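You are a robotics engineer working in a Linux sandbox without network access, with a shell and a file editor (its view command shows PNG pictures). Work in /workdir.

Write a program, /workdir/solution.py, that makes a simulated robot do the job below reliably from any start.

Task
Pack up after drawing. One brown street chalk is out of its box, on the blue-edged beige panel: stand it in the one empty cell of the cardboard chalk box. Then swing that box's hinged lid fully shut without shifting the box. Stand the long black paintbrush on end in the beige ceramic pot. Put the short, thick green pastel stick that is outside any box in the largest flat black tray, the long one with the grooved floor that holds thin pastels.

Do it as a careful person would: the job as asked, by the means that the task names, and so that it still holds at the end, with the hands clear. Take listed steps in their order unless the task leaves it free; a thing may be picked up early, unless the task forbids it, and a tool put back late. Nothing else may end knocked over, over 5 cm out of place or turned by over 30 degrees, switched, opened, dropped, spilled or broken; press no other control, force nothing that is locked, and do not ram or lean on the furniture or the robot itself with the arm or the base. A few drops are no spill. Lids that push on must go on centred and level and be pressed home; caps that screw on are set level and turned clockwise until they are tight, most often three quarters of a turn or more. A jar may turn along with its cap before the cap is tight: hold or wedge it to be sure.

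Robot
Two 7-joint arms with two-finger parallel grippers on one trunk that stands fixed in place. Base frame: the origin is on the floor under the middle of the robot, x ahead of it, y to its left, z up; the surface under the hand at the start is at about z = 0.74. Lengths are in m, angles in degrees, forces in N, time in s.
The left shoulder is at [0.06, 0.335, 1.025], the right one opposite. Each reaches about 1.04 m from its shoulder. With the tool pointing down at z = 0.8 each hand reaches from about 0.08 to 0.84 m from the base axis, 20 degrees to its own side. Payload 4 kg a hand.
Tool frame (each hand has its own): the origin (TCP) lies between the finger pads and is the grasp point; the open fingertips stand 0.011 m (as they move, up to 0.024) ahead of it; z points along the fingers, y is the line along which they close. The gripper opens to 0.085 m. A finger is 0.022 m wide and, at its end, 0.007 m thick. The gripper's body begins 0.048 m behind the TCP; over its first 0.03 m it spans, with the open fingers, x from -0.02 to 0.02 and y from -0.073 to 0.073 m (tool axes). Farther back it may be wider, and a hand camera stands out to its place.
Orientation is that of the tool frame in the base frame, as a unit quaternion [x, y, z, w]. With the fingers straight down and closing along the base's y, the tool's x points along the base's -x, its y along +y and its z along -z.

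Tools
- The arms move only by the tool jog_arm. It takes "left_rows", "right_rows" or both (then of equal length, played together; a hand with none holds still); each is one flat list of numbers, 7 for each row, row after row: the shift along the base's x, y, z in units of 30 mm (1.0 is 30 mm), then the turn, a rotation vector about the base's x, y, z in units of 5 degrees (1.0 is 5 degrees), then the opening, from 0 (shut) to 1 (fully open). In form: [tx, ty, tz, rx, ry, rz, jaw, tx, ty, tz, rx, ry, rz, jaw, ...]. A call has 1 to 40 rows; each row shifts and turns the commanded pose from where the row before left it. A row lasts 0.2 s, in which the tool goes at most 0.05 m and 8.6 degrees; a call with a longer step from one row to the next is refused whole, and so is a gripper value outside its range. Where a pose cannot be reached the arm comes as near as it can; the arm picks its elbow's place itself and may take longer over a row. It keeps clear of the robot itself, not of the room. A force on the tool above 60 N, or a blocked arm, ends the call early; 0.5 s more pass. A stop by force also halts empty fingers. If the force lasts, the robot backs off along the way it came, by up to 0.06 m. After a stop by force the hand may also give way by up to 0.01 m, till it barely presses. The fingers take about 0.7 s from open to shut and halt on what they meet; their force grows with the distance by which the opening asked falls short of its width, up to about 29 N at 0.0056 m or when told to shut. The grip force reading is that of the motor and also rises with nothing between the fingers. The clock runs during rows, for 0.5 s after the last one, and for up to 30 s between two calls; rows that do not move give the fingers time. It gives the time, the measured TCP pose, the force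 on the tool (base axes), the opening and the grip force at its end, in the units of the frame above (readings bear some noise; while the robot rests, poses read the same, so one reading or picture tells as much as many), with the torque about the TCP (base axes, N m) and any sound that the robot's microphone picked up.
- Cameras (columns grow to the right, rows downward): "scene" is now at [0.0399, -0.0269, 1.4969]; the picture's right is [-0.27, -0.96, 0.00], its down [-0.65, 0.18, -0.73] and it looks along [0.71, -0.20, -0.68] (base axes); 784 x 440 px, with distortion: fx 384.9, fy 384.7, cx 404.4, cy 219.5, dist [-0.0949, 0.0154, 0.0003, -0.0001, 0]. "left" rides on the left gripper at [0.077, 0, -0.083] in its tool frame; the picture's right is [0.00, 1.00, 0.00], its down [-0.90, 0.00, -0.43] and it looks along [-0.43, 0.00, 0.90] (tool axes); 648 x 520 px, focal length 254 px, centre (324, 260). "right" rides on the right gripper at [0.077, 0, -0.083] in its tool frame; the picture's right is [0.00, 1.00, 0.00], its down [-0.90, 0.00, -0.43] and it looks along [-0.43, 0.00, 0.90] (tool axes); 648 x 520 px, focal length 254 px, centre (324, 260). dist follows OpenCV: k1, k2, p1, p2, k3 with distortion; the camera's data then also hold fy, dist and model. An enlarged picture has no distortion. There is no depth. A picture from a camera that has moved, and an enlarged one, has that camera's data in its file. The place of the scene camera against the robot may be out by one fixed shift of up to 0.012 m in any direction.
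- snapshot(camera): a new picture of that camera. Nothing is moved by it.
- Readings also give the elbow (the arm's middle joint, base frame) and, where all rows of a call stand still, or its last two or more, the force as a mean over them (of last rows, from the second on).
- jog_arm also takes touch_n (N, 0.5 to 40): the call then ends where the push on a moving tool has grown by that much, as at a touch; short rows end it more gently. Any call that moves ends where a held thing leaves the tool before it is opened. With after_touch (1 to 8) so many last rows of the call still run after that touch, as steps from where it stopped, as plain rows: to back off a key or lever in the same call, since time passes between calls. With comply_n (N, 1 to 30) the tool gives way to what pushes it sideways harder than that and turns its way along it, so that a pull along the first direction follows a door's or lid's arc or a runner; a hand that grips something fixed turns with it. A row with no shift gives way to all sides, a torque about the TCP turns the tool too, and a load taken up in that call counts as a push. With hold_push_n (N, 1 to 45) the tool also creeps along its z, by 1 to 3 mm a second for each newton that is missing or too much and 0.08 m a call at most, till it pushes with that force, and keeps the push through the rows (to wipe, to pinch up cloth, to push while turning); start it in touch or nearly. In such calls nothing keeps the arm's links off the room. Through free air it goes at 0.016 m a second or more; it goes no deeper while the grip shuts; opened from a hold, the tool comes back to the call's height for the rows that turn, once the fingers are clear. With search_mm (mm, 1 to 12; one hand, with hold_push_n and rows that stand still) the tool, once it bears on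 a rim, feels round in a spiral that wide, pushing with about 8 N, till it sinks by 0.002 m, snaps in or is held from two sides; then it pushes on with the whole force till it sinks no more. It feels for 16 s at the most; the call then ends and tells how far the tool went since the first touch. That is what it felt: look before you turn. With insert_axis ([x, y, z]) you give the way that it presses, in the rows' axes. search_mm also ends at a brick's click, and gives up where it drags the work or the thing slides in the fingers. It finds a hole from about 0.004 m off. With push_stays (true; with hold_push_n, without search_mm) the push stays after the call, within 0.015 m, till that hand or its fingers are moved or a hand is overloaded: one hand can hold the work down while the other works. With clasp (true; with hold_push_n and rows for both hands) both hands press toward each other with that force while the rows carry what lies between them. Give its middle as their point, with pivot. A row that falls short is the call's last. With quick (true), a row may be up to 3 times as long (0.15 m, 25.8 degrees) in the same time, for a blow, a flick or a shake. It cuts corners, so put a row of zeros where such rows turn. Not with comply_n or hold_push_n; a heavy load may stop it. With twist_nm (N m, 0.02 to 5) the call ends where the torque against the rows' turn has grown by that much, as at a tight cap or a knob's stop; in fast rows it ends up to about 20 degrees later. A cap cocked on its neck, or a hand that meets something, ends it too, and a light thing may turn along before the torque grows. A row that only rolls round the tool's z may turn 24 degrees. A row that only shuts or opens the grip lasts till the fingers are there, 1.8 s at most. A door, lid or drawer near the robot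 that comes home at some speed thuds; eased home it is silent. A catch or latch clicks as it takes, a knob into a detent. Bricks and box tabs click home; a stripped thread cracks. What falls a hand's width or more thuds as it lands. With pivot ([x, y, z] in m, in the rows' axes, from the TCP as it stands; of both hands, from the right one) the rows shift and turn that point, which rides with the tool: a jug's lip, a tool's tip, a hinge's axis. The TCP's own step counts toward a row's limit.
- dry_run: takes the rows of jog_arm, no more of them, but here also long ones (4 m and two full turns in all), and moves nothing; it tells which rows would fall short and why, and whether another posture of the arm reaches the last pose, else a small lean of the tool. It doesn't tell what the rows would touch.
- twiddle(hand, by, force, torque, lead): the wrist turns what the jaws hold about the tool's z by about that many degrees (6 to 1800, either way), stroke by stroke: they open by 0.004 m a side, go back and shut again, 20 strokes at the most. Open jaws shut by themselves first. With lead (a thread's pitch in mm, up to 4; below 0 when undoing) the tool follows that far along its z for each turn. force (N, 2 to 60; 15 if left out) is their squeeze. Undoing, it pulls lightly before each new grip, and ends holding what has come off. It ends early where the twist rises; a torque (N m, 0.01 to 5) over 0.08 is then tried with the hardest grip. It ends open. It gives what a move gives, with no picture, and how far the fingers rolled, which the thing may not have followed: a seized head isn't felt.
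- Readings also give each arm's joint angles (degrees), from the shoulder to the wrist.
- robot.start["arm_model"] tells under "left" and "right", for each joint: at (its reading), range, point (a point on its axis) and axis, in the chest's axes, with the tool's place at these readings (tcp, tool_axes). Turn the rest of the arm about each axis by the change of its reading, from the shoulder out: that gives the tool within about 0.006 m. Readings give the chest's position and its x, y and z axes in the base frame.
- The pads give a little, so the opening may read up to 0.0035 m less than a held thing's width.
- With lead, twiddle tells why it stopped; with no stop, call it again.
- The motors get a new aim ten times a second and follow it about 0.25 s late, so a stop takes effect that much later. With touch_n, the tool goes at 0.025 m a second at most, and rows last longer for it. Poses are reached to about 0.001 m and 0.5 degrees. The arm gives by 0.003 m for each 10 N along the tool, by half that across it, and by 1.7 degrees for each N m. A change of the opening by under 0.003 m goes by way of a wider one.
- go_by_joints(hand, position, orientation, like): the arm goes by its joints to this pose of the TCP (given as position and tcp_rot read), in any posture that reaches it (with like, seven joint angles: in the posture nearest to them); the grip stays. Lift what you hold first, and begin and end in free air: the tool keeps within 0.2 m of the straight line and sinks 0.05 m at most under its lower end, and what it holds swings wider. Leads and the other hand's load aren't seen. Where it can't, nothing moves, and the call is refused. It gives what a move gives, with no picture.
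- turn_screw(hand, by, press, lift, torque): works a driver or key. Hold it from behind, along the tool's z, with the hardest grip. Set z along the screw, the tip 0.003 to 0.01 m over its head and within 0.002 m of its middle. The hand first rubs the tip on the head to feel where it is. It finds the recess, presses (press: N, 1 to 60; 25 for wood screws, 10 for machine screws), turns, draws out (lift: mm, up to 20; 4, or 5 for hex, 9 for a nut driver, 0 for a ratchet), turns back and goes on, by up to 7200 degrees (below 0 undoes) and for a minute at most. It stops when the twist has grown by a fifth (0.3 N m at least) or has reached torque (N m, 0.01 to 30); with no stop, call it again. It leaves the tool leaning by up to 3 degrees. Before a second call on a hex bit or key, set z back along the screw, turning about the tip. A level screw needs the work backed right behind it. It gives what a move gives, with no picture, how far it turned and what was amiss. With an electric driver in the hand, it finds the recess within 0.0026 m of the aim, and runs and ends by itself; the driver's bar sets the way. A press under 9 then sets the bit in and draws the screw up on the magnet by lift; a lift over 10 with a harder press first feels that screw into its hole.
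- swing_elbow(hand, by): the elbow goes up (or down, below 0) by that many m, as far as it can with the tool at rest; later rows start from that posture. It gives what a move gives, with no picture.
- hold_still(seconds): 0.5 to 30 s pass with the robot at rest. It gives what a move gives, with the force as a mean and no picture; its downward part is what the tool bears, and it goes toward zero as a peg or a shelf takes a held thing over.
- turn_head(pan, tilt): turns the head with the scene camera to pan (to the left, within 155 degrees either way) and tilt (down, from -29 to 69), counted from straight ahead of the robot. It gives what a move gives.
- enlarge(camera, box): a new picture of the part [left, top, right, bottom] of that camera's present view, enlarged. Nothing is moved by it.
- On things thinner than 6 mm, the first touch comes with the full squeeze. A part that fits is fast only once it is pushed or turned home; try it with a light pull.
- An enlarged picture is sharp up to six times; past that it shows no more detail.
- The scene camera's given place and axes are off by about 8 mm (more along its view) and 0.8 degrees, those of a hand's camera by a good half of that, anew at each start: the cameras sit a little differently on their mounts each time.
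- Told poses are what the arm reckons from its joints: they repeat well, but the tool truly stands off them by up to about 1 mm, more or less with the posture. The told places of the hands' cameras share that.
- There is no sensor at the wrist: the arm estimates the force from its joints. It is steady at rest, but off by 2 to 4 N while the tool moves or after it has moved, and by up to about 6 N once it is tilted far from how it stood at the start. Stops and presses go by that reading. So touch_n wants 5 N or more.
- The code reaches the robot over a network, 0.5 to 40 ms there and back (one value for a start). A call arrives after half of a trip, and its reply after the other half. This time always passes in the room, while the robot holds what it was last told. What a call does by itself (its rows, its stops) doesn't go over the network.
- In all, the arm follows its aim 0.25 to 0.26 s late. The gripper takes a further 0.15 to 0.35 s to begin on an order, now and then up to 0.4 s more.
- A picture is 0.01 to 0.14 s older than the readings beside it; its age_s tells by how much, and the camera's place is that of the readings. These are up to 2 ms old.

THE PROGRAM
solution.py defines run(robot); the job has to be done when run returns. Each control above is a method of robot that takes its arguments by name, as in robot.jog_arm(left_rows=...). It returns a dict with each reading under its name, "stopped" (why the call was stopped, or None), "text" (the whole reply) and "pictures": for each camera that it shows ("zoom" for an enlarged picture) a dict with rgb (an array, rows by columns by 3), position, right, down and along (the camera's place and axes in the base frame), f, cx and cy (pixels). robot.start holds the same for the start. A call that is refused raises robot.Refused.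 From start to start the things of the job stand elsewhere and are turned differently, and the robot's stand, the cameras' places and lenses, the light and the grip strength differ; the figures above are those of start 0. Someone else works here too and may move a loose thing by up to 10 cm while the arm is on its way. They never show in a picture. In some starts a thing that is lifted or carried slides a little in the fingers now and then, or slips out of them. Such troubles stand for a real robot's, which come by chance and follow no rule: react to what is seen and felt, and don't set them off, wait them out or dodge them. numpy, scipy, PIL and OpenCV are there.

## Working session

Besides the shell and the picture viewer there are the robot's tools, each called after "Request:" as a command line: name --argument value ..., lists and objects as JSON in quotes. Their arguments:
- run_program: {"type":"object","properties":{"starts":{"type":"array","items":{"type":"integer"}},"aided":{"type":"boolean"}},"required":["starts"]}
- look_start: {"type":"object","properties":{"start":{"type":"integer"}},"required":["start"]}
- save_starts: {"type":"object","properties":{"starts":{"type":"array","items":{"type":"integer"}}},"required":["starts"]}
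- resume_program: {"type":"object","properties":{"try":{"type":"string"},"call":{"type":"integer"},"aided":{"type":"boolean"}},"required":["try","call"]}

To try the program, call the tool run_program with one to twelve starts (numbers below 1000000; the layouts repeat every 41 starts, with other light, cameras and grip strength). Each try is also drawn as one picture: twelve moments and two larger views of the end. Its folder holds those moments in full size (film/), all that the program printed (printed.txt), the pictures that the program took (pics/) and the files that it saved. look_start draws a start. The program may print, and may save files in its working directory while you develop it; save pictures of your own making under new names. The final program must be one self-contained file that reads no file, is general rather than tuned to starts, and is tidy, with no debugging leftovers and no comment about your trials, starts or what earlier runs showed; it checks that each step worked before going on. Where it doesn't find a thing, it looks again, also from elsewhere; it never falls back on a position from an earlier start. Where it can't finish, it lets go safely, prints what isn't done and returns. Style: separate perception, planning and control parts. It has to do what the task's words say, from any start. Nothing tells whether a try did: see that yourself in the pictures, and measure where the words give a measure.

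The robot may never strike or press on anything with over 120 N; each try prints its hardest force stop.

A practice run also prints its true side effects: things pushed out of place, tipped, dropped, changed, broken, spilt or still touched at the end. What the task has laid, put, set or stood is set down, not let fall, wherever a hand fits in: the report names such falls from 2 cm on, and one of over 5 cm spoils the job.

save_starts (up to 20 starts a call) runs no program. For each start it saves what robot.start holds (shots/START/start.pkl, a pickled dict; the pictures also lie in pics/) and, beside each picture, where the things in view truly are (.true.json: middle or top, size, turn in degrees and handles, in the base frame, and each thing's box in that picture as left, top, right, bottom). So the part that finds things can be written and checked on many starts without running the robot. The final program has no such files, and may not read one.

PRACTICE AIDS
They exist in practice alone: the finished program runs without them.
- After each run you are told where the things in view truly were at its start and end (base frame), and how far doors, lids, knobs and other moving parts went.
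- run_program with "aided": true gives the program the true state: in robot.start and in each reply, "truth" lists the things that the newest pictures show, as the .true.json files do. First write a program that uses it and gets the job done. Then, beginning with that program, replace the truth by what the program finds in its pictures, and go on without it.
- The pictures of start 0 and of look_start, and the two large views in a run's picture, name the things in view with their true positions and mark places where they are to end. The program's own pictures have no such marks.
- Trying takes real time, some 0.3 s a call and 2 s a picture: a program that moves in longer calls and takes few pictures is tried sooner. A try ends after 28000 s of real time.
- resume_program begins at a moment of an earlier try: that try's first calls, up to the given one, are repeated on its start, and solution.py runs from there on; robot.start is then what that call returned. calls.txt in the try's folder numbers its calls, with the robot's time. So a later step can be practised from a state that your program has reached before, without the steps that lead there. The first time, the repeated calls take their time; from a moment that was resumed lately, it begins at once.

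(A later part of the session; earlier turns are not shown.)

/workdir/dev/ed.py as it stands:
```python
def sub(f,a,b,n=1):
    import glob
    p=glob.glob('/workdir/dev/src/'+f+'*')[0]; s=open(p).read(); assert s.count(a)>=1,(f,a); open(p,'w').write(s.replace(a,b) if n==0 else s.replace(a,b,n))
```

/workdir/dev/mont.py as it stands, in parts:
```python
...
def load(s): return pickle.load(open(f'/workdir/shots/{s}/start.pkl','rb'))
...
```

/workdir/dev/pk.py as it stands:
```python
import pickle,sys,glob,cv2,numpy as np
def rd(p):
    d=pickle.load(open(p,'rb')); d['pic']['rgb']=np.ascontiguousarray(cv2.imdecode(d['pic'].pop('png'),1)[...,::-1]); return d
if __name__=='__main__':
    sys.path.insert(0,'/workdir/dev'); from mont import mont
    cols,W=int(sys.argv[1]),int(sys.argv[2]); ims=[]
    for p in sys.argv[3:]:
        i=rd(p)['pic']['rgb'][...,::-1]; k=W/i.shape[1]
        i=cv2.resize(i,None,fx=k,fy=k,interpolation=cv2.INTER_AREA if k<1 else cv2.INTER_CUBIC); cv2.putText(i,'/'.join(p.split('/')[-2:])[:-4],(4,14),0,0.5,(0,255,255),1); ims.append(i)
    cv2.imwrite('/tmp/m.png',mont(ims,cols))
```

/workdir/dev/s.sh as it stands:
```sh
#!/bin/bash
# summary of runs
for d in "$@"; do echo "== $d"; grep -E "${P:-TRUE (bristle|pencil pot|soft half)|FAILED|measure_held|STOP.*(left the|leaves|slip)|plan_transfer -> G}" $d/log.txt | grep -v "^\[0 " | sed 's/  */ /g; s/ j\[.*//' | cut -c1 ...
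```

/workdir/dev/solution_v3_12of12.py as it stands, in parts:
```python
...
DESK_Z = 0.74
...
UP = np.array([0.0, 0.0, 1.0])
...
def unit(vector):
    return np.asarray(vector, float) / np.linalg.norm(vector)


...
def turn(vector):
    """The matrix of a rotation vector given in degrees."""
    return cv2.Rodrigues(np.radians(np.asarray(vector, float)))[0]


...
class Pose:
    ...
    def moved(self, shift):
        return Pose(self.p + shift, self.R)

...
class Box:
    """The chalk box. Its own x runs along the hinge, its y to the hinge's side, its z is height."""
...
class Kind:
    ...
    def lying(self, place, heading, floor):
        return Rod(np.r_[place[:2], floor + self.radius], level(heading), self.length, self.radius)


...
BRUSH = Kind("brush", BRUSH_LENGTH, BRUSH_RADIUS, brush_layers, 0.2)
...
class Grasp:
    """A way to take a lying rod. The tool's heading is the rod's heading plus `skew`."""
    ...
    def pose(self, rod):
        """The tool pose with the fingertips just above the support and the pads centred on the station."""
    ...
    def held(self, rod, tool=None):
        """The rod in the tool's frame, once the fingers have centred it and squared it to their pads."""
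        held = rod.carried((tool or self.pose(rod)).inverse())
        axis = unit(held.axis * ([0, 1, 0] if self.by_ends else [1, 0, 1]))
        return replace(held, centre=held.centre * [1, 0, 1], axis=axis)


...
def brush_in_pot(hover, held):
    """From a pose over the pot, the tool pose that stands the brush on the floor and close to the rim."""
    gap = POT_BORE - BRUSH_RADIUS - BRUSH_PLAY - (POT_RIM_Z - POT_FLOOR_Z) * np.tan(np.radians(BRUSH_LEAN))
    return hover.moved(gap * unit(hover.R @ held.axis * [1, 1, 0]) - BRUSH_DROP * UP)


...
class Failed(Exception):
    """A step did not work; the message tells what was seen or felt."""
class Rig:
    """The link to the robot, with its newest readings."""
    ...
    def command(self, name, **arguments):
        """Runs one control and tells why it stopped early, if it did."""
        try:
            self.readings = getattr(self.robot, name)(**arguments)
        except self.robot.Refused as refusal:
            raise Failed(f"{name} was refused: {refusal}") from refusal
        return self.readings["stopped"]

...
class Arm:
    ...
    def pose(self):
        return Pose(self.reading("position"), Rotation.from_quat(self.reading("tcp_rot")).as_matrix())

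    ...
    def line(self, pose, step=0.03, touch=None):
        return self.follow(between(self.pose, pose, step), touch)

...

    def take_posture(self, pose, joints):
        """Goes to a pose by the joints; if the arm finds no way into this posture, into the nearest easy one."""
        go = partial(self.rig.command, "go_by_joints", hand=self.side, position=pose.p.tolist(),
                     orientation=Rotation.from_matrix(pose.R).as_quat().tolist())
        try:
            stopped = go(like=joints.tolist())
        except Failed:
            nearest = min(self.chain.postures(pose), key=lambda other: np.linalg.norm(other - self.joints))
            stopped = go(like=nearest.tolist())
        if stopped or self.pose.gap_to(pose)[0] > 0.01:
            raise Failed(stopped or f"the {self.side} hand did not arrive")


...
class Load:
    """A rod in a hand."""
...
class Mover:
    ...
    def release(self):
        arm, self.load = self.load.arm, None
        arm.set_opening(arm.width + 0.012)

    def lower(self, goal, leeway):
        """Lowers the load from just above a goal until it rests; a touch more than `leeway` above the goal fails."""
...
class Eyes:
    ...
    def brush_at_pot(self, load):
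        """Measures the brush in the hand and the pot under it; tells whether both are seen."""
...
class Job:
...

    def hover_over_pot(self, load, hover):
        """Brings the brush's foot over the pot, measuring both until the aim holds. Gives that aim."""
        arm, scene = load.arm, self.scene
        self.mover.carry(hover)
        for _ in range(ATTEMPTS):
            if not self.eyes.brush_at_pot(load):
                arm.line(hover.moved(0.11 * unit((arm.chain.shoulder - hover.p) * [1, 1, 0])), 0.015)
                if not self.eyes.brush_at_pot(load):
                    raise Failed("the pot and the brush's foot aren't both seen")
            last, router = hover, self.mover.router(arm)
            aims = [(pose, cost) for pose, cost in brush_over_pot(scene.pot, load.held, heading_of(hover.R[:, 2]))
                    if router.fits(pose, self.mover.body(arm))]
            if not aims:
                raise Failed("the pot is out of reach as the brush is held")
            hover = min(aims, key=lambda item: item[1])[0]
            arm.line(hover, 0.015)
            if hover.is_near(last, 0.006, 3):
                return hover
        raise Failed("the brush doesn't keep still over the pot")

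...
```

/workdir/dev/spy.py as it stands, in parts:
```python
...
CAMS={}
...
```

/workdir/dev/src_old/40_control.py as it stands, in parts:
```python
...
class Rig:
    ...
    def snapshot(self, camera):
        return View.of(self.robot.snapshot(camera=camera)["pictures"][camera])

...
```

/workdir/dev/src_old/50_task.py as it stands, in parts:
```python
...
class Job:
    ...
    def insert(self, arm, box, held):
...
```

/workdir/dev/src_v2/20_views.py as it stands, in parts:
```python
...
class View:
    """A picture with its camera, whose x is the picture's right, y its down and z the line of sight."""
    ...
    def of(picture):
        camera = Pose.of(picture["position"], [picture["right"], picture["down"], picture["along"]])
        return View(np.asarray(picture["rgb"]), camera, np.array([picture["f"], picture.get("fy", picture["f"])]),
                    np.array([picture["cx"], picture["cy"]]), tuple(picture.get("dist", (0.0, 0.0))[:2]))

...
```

View /tmp/m.png

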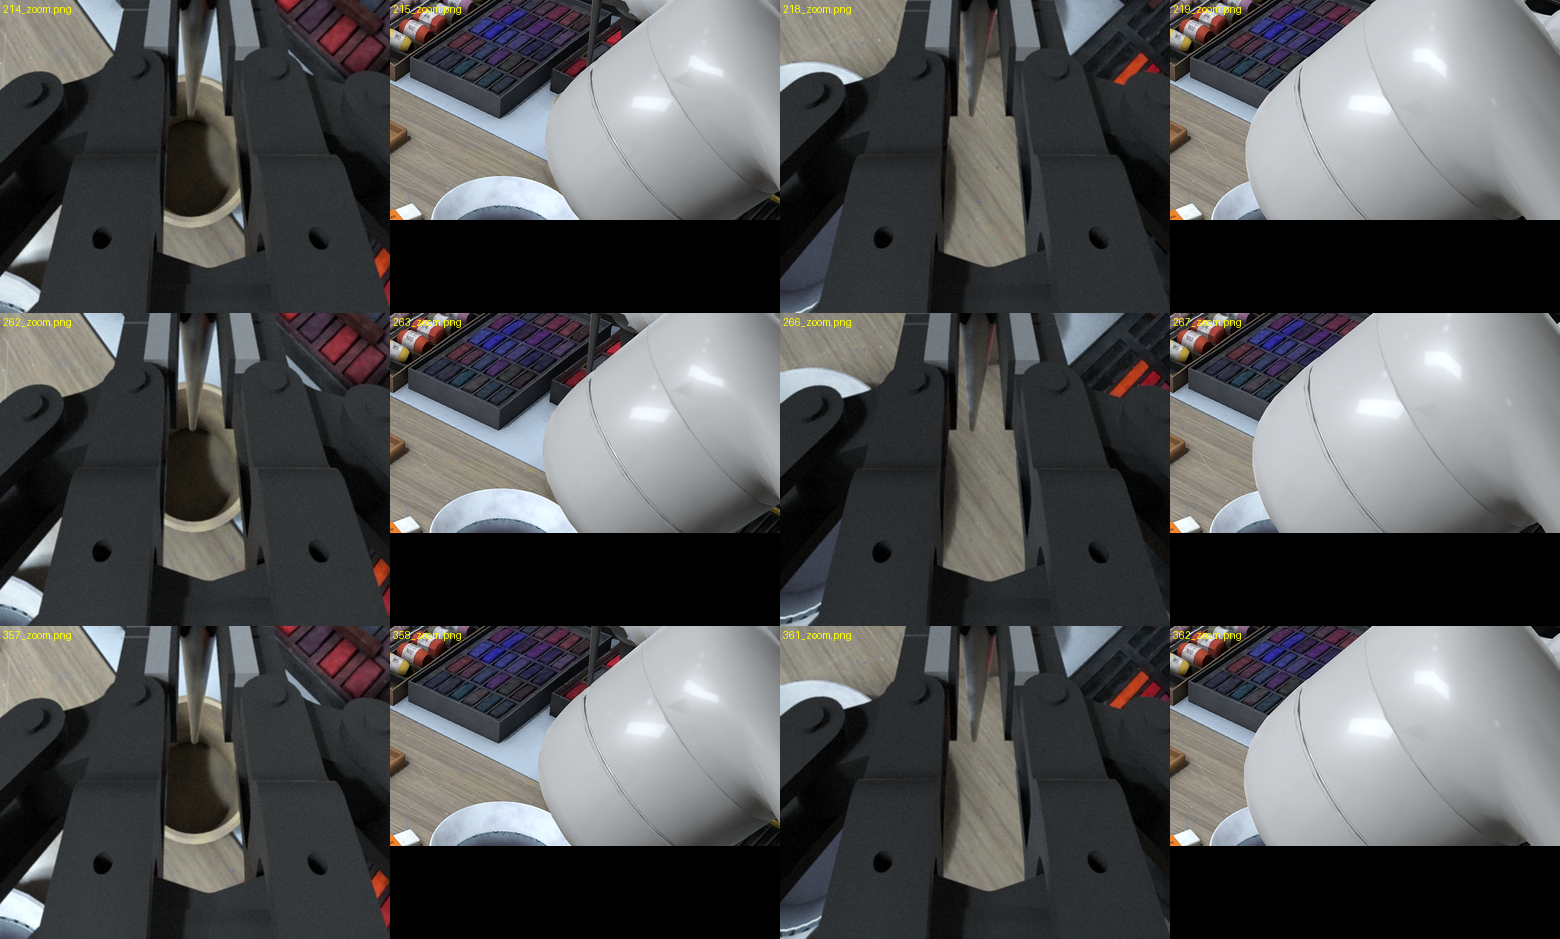

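```bash
cd /workdir/dev; cat spy.py; cat res_brush.py; grep -h "FAILED" ../runs/0[2-4]*/log.txt | grep -v "look_at_rod\|no longer" | sed 's/.*\] *//' | cut -c1-110 | sed 's/row [0-9]*/row N/' | sort | uniq -c | sort -rn | head -30
```

```text
# ---- development logging ----
import pickle, time, functools, traceback
np.set_printoptions(suppress=True, precision=4, linewidth=220)
class Spy:
    def __init__(s, robot):
        s._r=robot; s.n=0; s.calls=0; s.T={}; s.now={}; s.sh=None; s.tag='start'; s.state=robot.start; s.f=open('log.txt','w'); s.depth=0; s.last={}
        s.note(robot.start,'all')
    def __getattr__(s,name):
        f=getattr(s._r,name)
        if name in('start','Refused'): return f
        def g(**kw):
            s.calls+=1; r=f(**kw)
            if name in('snapshot','enlarge'): s.note(r,kw['camera'])
            else:
                s.state=r
                if r['stopped']: s.log('STOP',r['stopped'][:110])
                if 'thud' in r['text'] or 'click' in r['text']: s.log('SOUND',[l for l in r['text'].split('\n') if 'thud' in l or 'click' in l])
            return r
        return g
    def log(s,*a): print(f"[{s.state['t']:.0f} c{s.calls} p{s.n}]",' '*s.depth,*a,file=s.f,flush=True)
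    def note(s,r,cam):
        T=r.get('truth',[]); now={}
        for t in T:
            if s.sh is None and t['name']=='chalk box lid': s.sh=(np.array(t['pivot'])-[0.691,0.0865,0.816])*[1,1,0]
        for t in T:
            n=t['name']; c=np.array(t.get('centre',t.get('top'))); sh=np.zeros(3) if s.sh is None else s.sh
            if n=='street chalk' and t['tilt']>80 and c[2]<0.783 and np.linalg.norm((c-sh)[:2]-[0.641,0.178])>0.012 and np.linalg.norm((c-sh)[:2]-[0.65,0.127])<0.09: continue
            if n=='soft half stick' and min(np.linalg.norm((c-sh)[:2]-q) for q in([0.686,-0.233],[0.791,0.033]))<0.012: continue
            now.setdefault(n,t)
        s.T.update(now); s.now=now
        for n,t in now.items():
            v=(t.get('centre',t.get('top')),t.get('yaw'),t.get('tilt'),t.get('now'))
            if v!=s.last.get(n):
                s.last[n]=v; extra=''
                for side in('left','right'):
                    P=Pose(np.array(s.state[side+'_position']),Rotation.from_quat(s.state[side+'_tcp_rot']).as_matrix())
                    if np.linalg.norm(P.p-v[0])<0.08: extra=f"tool{(P.inverse().apply(v[0])*1000).round(1)} dip{angle_between(P.R[:,2],UP)-90:.1f} w{s.state[side+'_width']}"
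                s.log('TRUE',n,*[x for x in v if x is not None],extra)
        for k,p in r['pictures'].items():
            p=dict(p); p['png']=cv2.imencode('.png',p.pop('rgb')[...,::-1],[cv2.IMWRITE_PNG_COMPRESSION,1])[1]
            name=f"{s.n:02d}_{s.tag}_{cam if cam!='all' else k}{'Z' if k=='zoom' else ''}"; s.n+=1
            c=CAMS.get(cam)
            pickle.dump(dict(pic=p,now=now,T=dict(s.T),sh=s.sh,fix=c and (c.fix.p,c.fix.R),desk=c and c.desk,state={k:v for k,v in s.state.items() if k not in('pictures','truth','text')}),open(name+'.pkl','wb'))
CAMS={}
def brief(x):
    if isinstance(x,Rod) and x.length>0.2 and abs(x.centre[2])<0.2: return f"Held({x.centre} pitch{np.degrees(np.arcsin(-x.axis[2])):.1f} yaw{np.degrees(x.axis[1]):.1f})"
    if isinstance(x,Rod): return f"Rod({x.centre} h{heading_of(x.axis):.1f} t{x.tilt:.1f})"
    if isinstance(x,Box): return f"Box({x.pose.p[:2]} h{heading_of(x.back):.2f} lid{x.lid_angle} {x.empty_cell})"
    if isinstance(x,Transfer): g=x.grasp; return f"Grasp({g.skew},{g.dip},{g.camera_up},{g.station:.3f}) j{x.entry_joints.round()} goal{x.goal.p}"
    if isinstance(x,View): return 'V'
    if isinstance(x,Rake): return f"Rake({x.low.p} h{heading_of(x.low.R[:,2]):.0f} d{angle_between(x.low.R[:,2],UP)-90:.0f} to{heading_of(x.stroke):.0f})"
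    if isinstance(x,Pose): return f"P{x.p}"
    if isinstance(x,Arm): return x.side
    if isinstance(x,(tuple,list)): return '('+', '.join(map(brief,x[:6]))+')'
    if isinstance(x,(float,np.floating)): return f"{x:.3f}"
    return str(x)
def run(robot):
    spy=Spy(robot); G=globals()
    def wrap(f,name,tag):
        def g(*a,**k):
            old=spy.tag
            if tag: spy.tag=name
            spy.depth+=1; t0=time.process_time()
            try: r=f(*a,**k)
            except Failed as e: spy.log(name,'FAILED',e); raise
            finally: spy.depth-=1; spy.tag=old
            dt=time.process_time()-t0
            spy.log(name,'->',brief(r),f'cpu{dt:.0f}' if dt>3 else ''); return r
        return g
    for n in 'seek_box seek_pot pot_near seek_rod seek_tray_spot'.split(): G[n]=wrap(G[n],n,True)
    for n in 'fit_box fit_chalk fit_camera_to_fingers measure_lying measure_lid empty_cells black_in_pot measure_held_brush plan_transfer plan_rake find_tray_spot'.split(): G[n]=wrap(G[n],n,False)
    for c,ns in((Eyes,'survey calibrate inspect_box chalk_at_box box_is_full lid_is_shut measure_pot brush_at_pot brush_is_in_pot stick_is_in_tray'),(Job,'look_at_rod straddle insert_chalk stand_chalk shut_lid stand_brush put_stick'),(Mover,"pick_up lower set_down rake")):
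        for n in ns.split(): setattr(c,n,wrap(getattr(c,n),n,True))
    follow=Arm.follow
    def fol(self,poses,touch=None):
        poses=list(poses); r=follow(self,poses,touch)
        if touch: spy.log('guarded',r,'miss',((self.pose.p-poses[-1].p)*1000).round(1),'at',self.pose.p,'w',self.width)
        return r
    Arm.follow=fol
    job=Job(spy); CAMS.update({c.name:c for c in(job.eyes.head,*job.eyes.hands.values())})
    try: job.run()
    except Exception: traceback.print_exc(); print(traceback.format_exc()[-1200:])
    spy.log('END',{k:v for k,v in vars(job.scene).items() if k not in('clutter','box')})
    print('robot time',spy.state['t'],'calls',spy.calls,'pictures',spy.n)

_run=run
def run(robot):
    robot.hold_still(seconds=0.5)
    rs=[robot.snapshot(camera=c) for c in('scene','left','right')]
    robot.start['pictures']={k:v for r in rs for k,v in r['pictures'].items()}
    def part(self):
        self.scene.box=Box(Pose(np.array([0.6505,0.1275,0])+SH,turn(UP*-135)),0,(1,0))
        self.attempt("look round", self.look_round)
        self.achieve("stand the brush in the pot", self.stand_brush, self.eyes.brush_is_in_pot)
    Job.run=part
    _run(robot)
SH=np.zeros(3)
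     13 stand_brush FAILED neither hand can take the brush where it lies
      3 stand_brush FAILED the brush isn't found
      2 stand_brush FAILED stopped in row N (right hand): the held thing left the tool; the commanded pose is now the 
      2 stand_brush FAILED stopped in row N (right hand): the held thing left the tool; the commanded pose is now the
      1 stand_brush FAILED there is no clear way for the right hand
      1 stand_brush FAILED the right hand fell short by 0.008 m and 1 degrees
      1 stand_brush FAILED the load met something on its way down
      1 set_down FAILED stopped in row N (right hand): the held thing left the tool; the commanded pose is now the me
      1 lower FAILED the load met something on its way down
      1 lower FAILED stopped in row N (right hand): the held thing left the tool; the commanded pose is now the measur
```

```bash
cd /workdir/runs; grep -n "brush_at_pot\|chalk_at_box\|guarded" 044_start225/log.txt | head -30 | cut -c1-240; sed -n 168,186p 046_start317/calls.txt
```

```text
46:[86 c38 p16]    guarded False miss [0.1 0.2 0. ] at [1.0032 0.2483 0.768 ] w 0.0852
51:[95 c44 p17]     guarded False miss [ 0.5  0.3 -0.3] at [0.8792 0.3914 0.7667] w 0.074
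53:[98 c45 p17]     guarded True miss [ 1.  -0.   8.6] at [0.8797 0.3911 0.7596] w 0.074
67:[122 c60 p20]    guarded False miss [-0.4 -0.4 -0.2] at [0.8507 0.3708 0.7641] w 0.0512
75:[134 c68 p23]   chalk_at_box -> Rod([0.0104 0.0001 0.0342] h-1.3 t55.7) 
76:[136 c69 p23]   guarded False miss [-1.   0.1  0.1] at [0.6671 0.2211 0.8945] w 0.0252
81:[138 c72 p25]   chalk_at_box -> Rod([0.0107 0.     0.0344] h-1.3 t55.5) 
82:[142 c75 p25]    guarded False miss [ 0.4  0.2 -0.1] at [0.6687 0.2203 0.8766] w 0.0252
83:[149 c80 p25]    guarded False miss [-0.7 -0.7 -0.3] at [0.6673 0.2209 0.8634] w 0.0252
85:[153 c81 p25]    guarded True miss [ 0.7  1.  10.2] at [0.668  0.2219 0.833 ] w 0.0252
95:[187 c91 p27]   guarded False miss [-0.5 -0.4 -1.3] at [0.7568 0.0823 0.927 ] w 0.0
96:[195 c92 p27]   guarded False miss [ 0.6 -0.  -0.5] at [0.6477 0.1927 0.8631] w 0.0
98:[202 c93 p27]   guarded True miss [-0.3  1.   8. ] at [0.6449 0.1956 0.8438] w 0.0
125:[262 c123 p39]    guarded False miss [ 0.3 -0.1 -0.4] at [ 0.699  -0.0811  0.7656] w 0.0384
133:[280 c132 p42]   brush_at_pot -> True 
134:[286 c134 p42]    guarded False miss [ 0.4 -0.8  0.2] at [ 0.9551 -0.2045  0.8868] w 0.0124
136:[288 c135 p42]    guarded True miss [0.3 0.5 7.7] at [ 0.955  -0.2032  0.8783] w 0.0124
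157:[320 c158 p54]    guarded False miss [ 0.  -0.6 -0.3] at [ 0.5574 -0.0505  0.766 ] w 0.04
161:[331 c164 p55]     guarded False miss [ 0.1  0.4 -0.3] at [ 0.854  -0.3947  0.786 ] w 0.0139
163:[334 c165 p55]     guarded True miss [0.5 0.  8.7] at [ 0.8544 -0.3951  0.779 ] w 0.0139
168 374.1 s snapshot
169 376.3 s jog_arm
170 377.4 s hold_still
171 377.4 s snapshot
172 380.4 s jog_arm
173 381.4 s hold_still
174 381.4 s snapshot
175 384.4 s jog_arm
176 385.5 s jog_arm
177 394.2 s jog_arm
178 397.1 s jog_arm
179 398.1 s hold_still
180 398.2 s enlarge
181 398.4 s enlarge
182 400.6 s jog_arm
183 401.6 s hold_still
184 401.7 s enlarge
185 401.9 s enlarge
186 403.8 s jog_arm
```

```bash
cd /workdir/dev; cat > sight.py <<'E'
import glob,pickle,numpy as np
from scipy.spatial.transform import Rotation
eye=np.array([0.04,-0.015,1.49])
for tag,side,key in(('chalk_at_box_leftZ','left','box'),('brush_at_pot_rightZ','right','pot')):
    out=[]
    for d in sorted(glob.glob('../runs/0[2-4]*')):
        fs=sorted(glob.glob(f'{d}/*_{tag}.pkl'))
        if not fs: continue
        k=pickle.load(open(fs[0],'rb')); s=k['state']
        sh=np.array([0.06,0.335 if side=='left' else -0.335,1.025]); el=np.array(s[side+'_elbow']); p=np.array(s[side+'_position'])
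        R=Rotation.from_quat(s[side+'_tcp_rot']).as_matrix(); wr=p-0.31*R[:,2]
        if key=='box': t=np.array([0.65,0.127,0.815])+(k['sh'] if k['sh'] is not None else 0)
        else:
            if 'pencil pot' not in k['T']: continue
            t=np.array(k['T']['pencil pot']['centre']); t[2]=0.835
        L=np.vstack([np.linspace(sh,el,10),np.linspace(el,wr,10)]); u=(t-eye)/np.linalg.norm(t-eye)
        out.append((np.linalg.norm(np.cross(L-eye,u),axis=1).min(),d[8:],el.round(2),np.array(s[side+'_joint angles']).round()))
    out.sort(key=lambda x:x[0]); print(tag,len(out),np.percentile([o[0] for o in out],[5,25,50,75,100]).round(3))
    for o in out[:8]: print('  ',round(o[0],3),*o[1:])
E
python3 sight.py
```

```text
chalk_at_box_leftZ 68 [0.255 0.274 0.276 0.276 0.29 ]
   0.251 042_start219 [0.28 0.34 1.38] [  -0.   32.  -18.   99.  -24.   21. -127.]
   0.252 027_start26 [0.29 0.36 1.37] [  -6.   34.  -27.   99.   -9.   20. -140.]
   0.252 042_start218 [0.29 0.34 1.38] [  -1.   33.  -19.   99.  -22.   21. -129.]
   0.255 021_start14 [0.29 0.34 1.38] [  -1.   33.  -18.   99.  -24.   22. -126.]
   0.255 026_start23 [0.29 0.36 1.37] [  -7.   34.  -27.   98.  -10.   21. -139.]
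   0.256 044_start228 [0.29 0.35 1.38] [  -3.   34.  -22.   98.  -17.   22. -133.]
   0.256 044_start231 [0.3  0.39 1.37] [ -12.   37.  -36.   98.    8.   21. -155.]
   0.257 021_start13 [0.29 0.35 1.38] [  -3.   33.  -20.   99.  -22.   21. -127.]
brush_at_pot_rightZ 70 [0.078 0.109 0.117 0.133 0.173]
   0.057 039_start205 [ 0.38 -0.14  1.22] [  31.   61.   55.   69.   62.  -29. -100.]
   0.066 027_start25 [ 0.38 -0.15  1.22] [ 31.  62.  50.  68.  52. -26. -88.]
   0.074 027_start27 [ 0.4  -0.15  1.19] [  29.   66.   58.   54.   82.  -30. -126.]
   0.076 042_start222 [ 0.38 -0.16  1.23] [ 29.  60.  43.  72.  39. -26. -69.]
   0.08 042_start217 [ 0.4  -0.19  1.24] [ 23.  59.  44.  64.  68. -22. -99.]
   0.083 040_start202 [ 0.44 -0.27  1.2 ] [ 11.  66. -26.  42. -91. -31. 106.]
   0.086 044_start230 [ 0.38 -0.17  1.24] [ 28.  59.  40.  71.  39. -24. -67.]
   0.089 029_start28 [ 0.4  -0.2   1.24] [  22.   58.   42.   62.   85.  -22. -113.]
```

```bash
cd /workdir/dev; python3 - <<'E'
from ed import sub
sub('40','''    def take_posture(self, pose, joints):''','''    def lift_elbow(self):
        """Swings the elbow as high as it goes while the tool keeps still."""
        self.rig.command("swing_elbow", hand=self.side, by=0.2)

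    def take_posture(self, pose, joints):''')
sub('50','''            if not self.eyes.brush_at_pot(load):
                arm.line(hover.moved(0.11 * unit((arm.chain.shoulder - hover.p) * [1, 1, 0])), 0.015)
                if not self.eyes.brush_at_pot(load):
                    raise Failed("the pot and the brush's foot aren't both seen")
            last, router''','''            self.look_at_pot(load)
            last, router''')
sub('50','''    def hover_over_pot(self, load, hover):''','''    def look_at_pot(self, load):
        """Measures the pot and the held brush; if need be with the elbow out of the way, then from farther back."""
        arm = load.arm
        back = arm.pose.moved(0.11 * unit((arm.chain.shoulder - arm.pose.p) * [1, 1, 0]))
        for make_way in (lambda: None, arm.lift_elbow, lambda: arm.line(back, 0.015)):
            make_way()
            if self.eyes.brush_at_pot(load):
                return
        raise Failed("the pot and the brush's foot aren't both seen")

    def hover_over_pot(self, load, hover):''')
E
cat > res_elbow.py <<'E'

_cmd=Rig.command
def cmd(self,name,**a):
    if name!='swing_elbow': return _cmd(self,name,**a)
    for i in range(2):
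        r0=self.readings
        s=_cmd(self,name,**a); r=self.readings
        print('elbow',r0['right_elbow'],'->',r['right_elbow'],r0['right_joint angles'],r['right_joint angles'],r0['right_position'],r['right_position'],s,r['t']-r0['t'],r['text'][:200].replace('\n','|'))
    return s
Rig.command=cmd
E
cat build.py; python3 build.py spy.py res_elbow.py res_brush.py; sed -n 155,163p ../runs/046_start317/calls.txt; sed -n 190,197p ../runs/046_start317/calls.txt
```

```text
import glob,sys,re
def build(extra=()):
    s=''.join(open(f).read() for f in sorted(glob.glob('/workdir/dev/src/*.py')))
    s=re.sub(r'\n+(# =+\n# [^\n]*\n# =+\n)',r'\n\n\n\1',s)
    s=re.sub(r'(# =+\n)\n+(?=def |class |@)',r'\1\n\n',s)
    s=s.replace('tones of a picture.\n\ndef','tones of a picture.\n\n\ndef')
    return s+''.join(open(f).read() for f in extra)
if __name__=='__main__':
    open('/workdir/solution.py','w').write(build(sys.argv[1:]).rstrip('\n')+'\n')
else:
    exec(compile(build(),'sol','exec'),globals())
155 341.3 s jog_arm
156 342.1 s jog_arm
157 344.0 s jog_arm
158 346.1 s jog_arm
159 350.7 s go_by_joints
160 350.7 s snapshot
161 351.6 s snapshot
162 355.4 s enlarge
163 356.3 s enlarge
190 419.5 s jog_arm
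191 421.2 s jog_arm
192 422.6 s jog_arm
193 425.1 s jog_arm
194 435.6 s go_by_joints
195 435.6 s snapshot
196 436.6 s enlarge
197 436.7 s snapshot
```

Request:
resume_program --try "046_start317" --call 194 --aided true

```text
start 317: the program ran to its end; ended at 536 s after 56 calls; force stops 0; side effects: none; picture: runs/047_start317/film.png
truly, at the start (base frame, m): street chalk middle [0.969, 0.212, 0.761], turned -135.0 degrees; empty cell of the chalk box top [0.641, 0.178, 0.743], turned -135.0 degrees; chalk box lid middle [0.7, 0.078, 0.875], turned to 101.0 degrees (shut 0.0, open 112.0); bristle brush middle [0.679, -0.099, 0.746], turned -132.0 degrees; pencil pot middle [0.937, -0.259, 0.788], turned 155.0 degrees; soft half stick middle [0.489, 0.088, 0.747], turned 8.0 degrees; slotted pastel tray top [0.938, -0.541, 0.752], turned -135.0 degrees; electric pencil sharpener middle [0.601, -0.297, 0.801], turned -135.0 degrees; shavings tray middle [0.592, -0.288, 0.765], turned -135.0 degrees; street chalk middle [0.639, 0.056, 0.778], turned -149.0 degrees; street chalk middle [0.619, 0.076, 0.778], turned -149.0 degrees; sanding paddle middle [0.659, -0.037, 0.743], turned -132.0 degrees; street chalk middle [0.599, 0.096, 0.778], turned -149.0 degrees; soft half stick middle [0.686, -0.233, 0.747], turned -135.0 degrees; street chalk middle [0.579, 0.116, 0.778], turned -149.0 degrees
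truly, at the end (base frame, m): chalk box lid middle [0.649, 0.129, 0.816], turned to -0.0 degrees (shut 0.0, open 112.0); bristle brush middle [0.966, -0.258, 0.853], turned 3.0 degrees; pencil pot middle [0.937, -0.259, 0.788], turned 155.0 degrees; soft half stick middle [0.489, 0.088, 0.747], turned 8.0 degrees; slotted pastel tray top [0.938, -0.541, 0.752], turned -135.0 degrees
truly, parts that move: chalk box lid turns from 0 (shut) to 112 (open) degrees: 101 at the start, -0 to 101 on the way, -0 at the end; fixative spray trigger turns from 0 (shut) to 20 (open) degrees: -0 at the start, -0 to -0 on the way, -0 at the end
robot time 535.1 calls 52 pictures 21
```

```bash
cd /workdir/runs; cat 047_start317/printed.txt; grep "plan_transfer\|brush_at_pot" 047_start317/log.txt | cut -c1-200; python3 - <<'E'
import glob,pickle
for f in sorted(glob.glob('047_start317/*brush_at_pot_rightZ.pkl')):
    s=pickle.load(open(f,'rb'))['state']; print(f,s['right_elbow'],s['right_joint angles'])
E
```

```text
robot time 535.1 calls 52 pictures 21
[465 c19 p13]   plan_transfer -> Grasp(180,70,False,0.025) j[ 27.  47.  24.  38. 152. -79.  30.] goal[ 0.931  -0.2617  0.9961] 
[483 c25 p14]   plan_transfer -> Grasp(180,70,False,0.025) j[ 32.  43.  34.  49. 146. -76.  35.] goal[ 0.931  -0.2617  0.9961] 
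[515 c43 p19]   brush_at_pot -> True 
047_start317/17_brush_at_pot_rightZ.pkl [0.381, -0.24, 1.2822] [16.7, 52.0, 25.0, 71.9, 53.6, -14.4, -68.9]
```

```bash
cd /workdir/dev; python3 build.py spy.py res_elbow.py
```

```text
(no output)
```

Request:
run_program --starts '[317]' --aided true

```text
start 317: the program ran to its end; ended at 330 s after 161 calls; force stops 0; side effects: none; picture: runs/048_start317/film.png
truly, at the start (base frame, m): street chalk middle [0.969, 0.212, 0.761], turned -135.0 degrees; empty cell of the chalk box top [0.641, 0.178, 0.743], turned -135.0 degrees; chalk box lid middle [0.7, 0.078, 0.875], turned to 101.0 degrees (shut 0.0, open 112.0); bristle brush middle [0.679, -0.099, 0.746], turned -132.0 degrees; pencil pot middle [0.937, -0.259, 0.788], turned 155.0 degrees; soft half stick middle [0.489, 0.088, 0.747], turned 8.0 degrees; slotted pastel tray top [0.938, -0.541, 0.752], turned -135.0 degrees; electric pencil sharpener middle [0.601, -0.297, 0.801], turned -135.0 degrees; shavings tray middle [0.592, -0.288, 0.765], turned -135.0 degrees; street chalk middle [0.639, 0.056, 0.778], turned -149.0 degrees; street chalk middle [0.619, 0.076, 0.778], turned -149.0 degrees; sanding paddle middle [0.659, -0.037, 0.743], turned -132.0 degrees; street chalk middle [0.599, 0.096, 0.778], turned -149.0 degrees; soft half stick middle [0.686, -0.233, 0.747], turned -135.0 degrees; street chalk middle [0.579, 0.116, 0.778], turned -149.0 degrees
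truly, at the end (base frame, m): street chalk middle [0.641, 0.179, 0.778], turned -90.0 degrees; chalk box lid middle [0.649, 0.129, 0.816], turned to -0.0 degrees (shut 0.0, open 112.0); bristle brush middle [0.966, -0.258, 0.854], turned 4.0 degrees; pencil pot middle [0.937, -0.259, 0.788], turned 155.0 degrees; soft half stick middle [0.821, -0.427, 0.759], turned 15.0 degrees; slotted pastel tray top [0.938, -0.541, 0.752], turned -135.0 degrees
truly, parts that move: chalk box lid turns from 0 (shut) to 112 (open) degrees: 101 at the start, -0 to 101 on the way, -0 at the end; fixative spray trigger turns from 0 (shut) to 20 (open) degrees: -0 at the start, -0 to -0 on the way, -0 at the end
robot time 329.4 calls 161 pictures 56
```

```bash
cd /workdir/dev; sed -n 1,60p src/20_views.py | grep -n "def of" -A12; cat > /tmp/cal.py <<'E'
import sys; sys.path.insert(0,'/workdir/dev')
from build import *
import json
from PIL import Image
def V(n):
    d=json.load(open(f'/workdir/runs/046_start317/pics/{n}.json')); d['rgb']=np.array(Image.open(f'/workdir/runs/046_start317/pics/{n}.png').convert('RGB')); return View.of(d)
v=V('124_right')
import pickle,glob
k=pickle.load(open('/workdir/runs/048_start317/01_start_right.pkl','rb')); s=k['state']
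for f in sorted(glob.glob('/workdir/runs/048_start317/*brush_at_pot*.pkl')):
    k=pickle.load(open(f,'rb')); print(f,repr(k['fix'][0].tolist()),repr(k['fix'][1].tolist()),repr(np.array(k['desk']).tolist()))
E
python3 /tmp/cal.py
```

```text
21:    def of(picture):
22-        camera = Pose.of(picture["position"], [picture["right"], picture["down"], picture["along"]])
23-        return View(np.asarray(picture["rgb"]), camera, np.array([picture["f"], picture.get("fy", picture["f"])]),
24-                    np.array([picture["cx"], picture["cy"]]), tuple(picture.get("dist", (0.0, 0.0))[:2]))
25-
26-    def nudged(self, values):
27-        """The view with its camera shifted by three values and turned by three more, in its own axes."""
28-        return replace(self, camera=self.camera @ Pose(values[:3], turn(values[3:6])))
29-
30-    def project(self, points):
31-        """Pixel (column, row) of each point; far outside the picture for what the lens can't see."""
32-        local = (np.asarray(points) - self.camera.p) @ self.camera.R
33-        flat = local[..., :2] / np.maximum(local[..., 2:], 1e-6)
/workdir/runs/048_start317/39_brush_at_pot_rightZ.pkl [-0.001638602941195888, -0.0011963703196621323, 0.004464995168858232] [[0.9999993359350872, -0.0011276985941934777, 0.00023754002930332515], [0.0011275499534114607, 0.9999991690291604, 0.0006249576719489481], [-0.00023824459580260469, -0.0006246894186872925, 0.9999997765012963]] [135.0, 129.0, 116.0]
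```

```bash
cd /workdir/dev; python3 - <<'E'
import pickle,glob,numpy as np
out={}
for cam in('right','scene'):
    k=pickle.load(open(sorted(glob.glob(f'/workdir/runs/048_start317/*_{cam}Z.pkl'),key=lambda f:abs(int(f.split('/')[-1].split('_')[0])-39.6))[0],'rb'))
    out[cam]=(k['fix'][0].tolist(),k['fix'][1].tolist(),np.array(k['desk']).tolist())
open('res_hover.py','w').write(f'''
_run=run
FIX={out!r}
def run(robot):
    robot.hold_still(seconds=0.5)
    rs=[robot.snapshot(camera=c) for c in('scene','left','right')]
    robot.start['pictures']={{k:v for r in rs for k,v in r['pictures'].items()}}
    def part(self):
        scene=self.scene; arm=self.rig.arms[1]; arm.jaw=0.0
        scene.box=Box(Pose(np.array([0.6505,0.1275,0]),turn(UP*-135)),0,(1,0)); scene.pot=np.array([0.937,-0.259,0.835])
        for n,(p,R,d) in FIX.items(): CAMS[n].fix=Pose(np.array(p),np.array(R)); CAMS[n].desk=np.array(d)
        load=self.mover.load=Load(arm,Grasp(180,70,False,0.025).held(BRUSH.lying(np.zeros(3),0,DESK_Z)),arm.pose)
        goal = brush_in_pot(self.hover_over_pot(load, arm.pose), load.held)
        self.mover.lower(goal, 0.02)
        self.mover.release()
        arm.line(arm.pose.moved(-0.08 * arm.pose.R[:, 2]), 0.015)
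    Job.run=part
    _run(robot)
''')
E
python3 build.py spy.py res_elbow.py res_hover.py
```

```text
(no output)
```

Request:
resume_program --try "046_start317" --call 178 --aided true

```text
start 317: the program ran to its end; ended at 418 s after 18 calls; force stops 0; side effects: none; picture: runs/049_start317/film.png
truly, at the start (base frame, m): street chalk middle [0.969, 0.212, 0.761], turned -135.0 degrees; empty cell of the chalk box top [0.641, 0.178, 0.743], turned -135.0 degrees; chalk box lid middle [0.7, 0.078, 0.875], turned to 101.0 degrees (shut 0.0, open 112.0); bristle brush middle [0.679, -0.099, 0.746], turned -132.0 degrees; pencil pot middle [0.937, -0.259, 0.788], turned 155.0 degrees; soft half stick middle [0.489, 0.088, 0.747], turned 8.0 degrees; slotted pastel tray top [0.938, -0.541, 0.752], turned -135.0 degrees; electric pencil sharpener middle [0.601, -0.297, 0.801], turned -135.0 degrees; shavings tray middle [0.592, -0.288, 0.765], turned -135.0 degrees; street chalk middle [0.639, 0.056, 0.778], turned -149.0 degrees; street chalk middle [0.619, 0.076, 0.778], turned -149.0 degrees; sanding paddle middle [0.659, -0.037, 0.743], turned -132.0 degrees; street chalk middle [0.599, 0.096, 0.778], turned -149.0 degrees; soft half stick middle [0.686, -0.233, 0.747], turned -135.0 degrees; street chalk middle [0.579, 0.116, 0.778], turned -149.0 degrees
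truly, at the end (base frame, m): chalk box lid middle [0.649, 0.129, 0.816], turned to -0.0 degrees (shut 0.0, open 112.0); bristle brush middle [0.918, -0.281, 0.839], turned -125.0 degrees; pencil pot middle [0.937, -0.259, 0.788], turned 155.0 degrees; soft half stick middle [0.489, 0.088, 0.747], turned 8.0 degrees; slotted pastel tray top [0.938, -0.541, 0.752], turned -135.0 degrees; hard pastel middle [0.883, -0.372, 0.751], turned -45.0 degrees; hard pastel middle [0.875, -0.379, 0.751], turned -45.0 degrees; water bowl middle [0.799, -0.155, 0.771], turned -135.0 degrees; hard pastel middle [0.866, -0.387, 0.751], turned -45.0 degrees; hard pastel middle [0.874, -0.408, 0.757], turned 132.0 degrees; hard pastel middle [0.864, -0.414, 0.756], turned 133.0 degrees; square pastel middle [1.005, -0.409, 0.757], turned -43.0 degrees; square pastel middle [1.022, -0.392, 0.757], turned -45.0 degrees; hard pastel middle [0.865, -0.46, 0.758], turned -133.0 degrees; square pastel middle [1.038, -0.375, 0.757], turned -45.0 degrees; square pastel middle [1.055, -0.358, 0.757], turned -44.0 degrees
truly, parts that move: chalk box lid turns from 0 (shut) to 112 (open) degrees: 101 at the start, -0 to 101 on the way, -0 at the end; fixative spray trigger turns from 0 (shut) to 20 (open) degrees: -0 at the start, -0 to -0 on the way, -0 at the end
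elbow [0.3861, -0.153, 1.223] -> [0.385, -0.281, 1.288] [29.7, 61.1, 57.6, 71.6, 59.4, -30.8, -98.3] [9.5, 51.2, 10.9, 70.4, 39.9, -8.8, -46.4] [0.934, -0.2628, 0.9962] [0.9344, -0.2629, 0.9963] None 3.5 t: 404.1|left_position: [0.2697, 0.4199, 1.1501]|left_tcp_rot: [0.985, 0.172, 0.003, -0.001]|left_ft_force: [1.5, 1.1, 0.3]|left_ft_torque: [0.02, 0.18, -0.18]|left_width: 0.012|left_grip_force: 0.1|l
elbow [0.385, -0.281, 1.288] -> [0.385, -0.281, 1.288] [9.5, 51.2, 10.9, 70.4, 39.9, -8.8, -46.4] [9.5, 51.2, 10.9, 70.4, 39.9, -8.8, -46.4] [0.9344, -0.2629, 0.9963] [0.9344, -0.2627, 0.996] None 0.7999999999999545 t: 404.9|left_position: [0.2697, 0.4199, 1.1501]|left_tcp_rot: [0.985, 0.172, 0.003, -0.001]|left_ft_force: [1.3, 0.9, -0.1]|left_ft_torque: [0.04, 0.14, -0.18]|left_width: 0.012|left_grip_force: 0.1|
robot time 418.5 calls 14 pictures 7
```

```bash
cd /workdir/runs; grep -v "TRUE \(hard\|square\|water\|slot\|soft\|chalk\)" 049_start317/log.txt | cut -c1-190; ls 049_start317/*.pkl; python3 ../dev/pk.py 2 500 049_start317/*pot_near*
```

```text
[397 c0 p0]  TRUE street chalk [0.641, 0.178, 0.778] -90.0 90 
[397 c0 p0]  TRUE empty cell of the chalk box [0.641, 0.178, 0.743] -135.0 
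[397 c0 p0]  TRUE bristle brush [0.952, -0.26, 0.965] -9.0 85 tool[-20.4  -1.5  29.5] dip24.8 w0.0125
[397 c0 p0]  TRUE pencil pot [0.937, -0.259, 0.788] 155.0 0 
[401 c3 p4]   measure_held_brush -> Held([-0.0209  0.0003  0.0299] pitch21.6 yaw-0.7) 
[401 c4 p5]   pot_near -> None 
[401 c4 p5]  brush_at_pot -> False 
[406 c8 p6]   measure_held_brush -> Held([-0.0209  0.0003  0.0299] pitch21.6 yaw-0.7) 
[406 c9 p7]   pot_near -> [ 0.939 -0.26   0.835] 
[406 c9 p7]  brush_at_pot -> True 
[412 c11 p7]   guarded False miss [-0.3  0.7  1.1] at [ 0.9478 -0.2586  0.8958] w 0.0125
[415 c12 p7]   STOP stopped in row 12 (right hand): the force on the tool changed by as much as was asked; the commanded pose now 
[415 c12 p7]   guarded True miss [ 0.5 -0.1  6.8] at [ 0.9486 -0.2594  0.8855] w 0.0125
[415 c12 p7]  lower -> None 
[418 c14 p7]  END {'pot': array([ 0.939, -0.26 ,  0.835]), 'bowl': None, 'sharpener': None, 'tray_spot': None, 'brush_top': None, 'snags': ()}
049_start317/00_start_scene.pkl
049_start317/01_start_left.pkl
049_start317/02_start_right.pkl
049_start317/03_brush_at_pot_rightZ.pkl
049_start317/04_pot_near_sceneZ.pkl
049_start317/05_brush_at_pot_rightZ.pkl
049_start317/06_pot_near_sceneZ.pkl
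```

View /tmp/m.png

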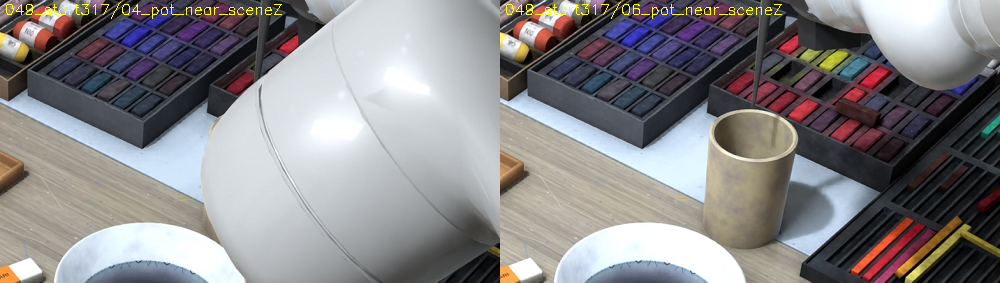

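```bash
cd /workdir/dev; python3 build.py; cd ..; awk 'length>120' solution.py | wc -l; tail -4 solution.py; grep -c "Spy\|pickle" solution.py
```

```text
0


def run(robot):
    Job(robot).run()
0
```

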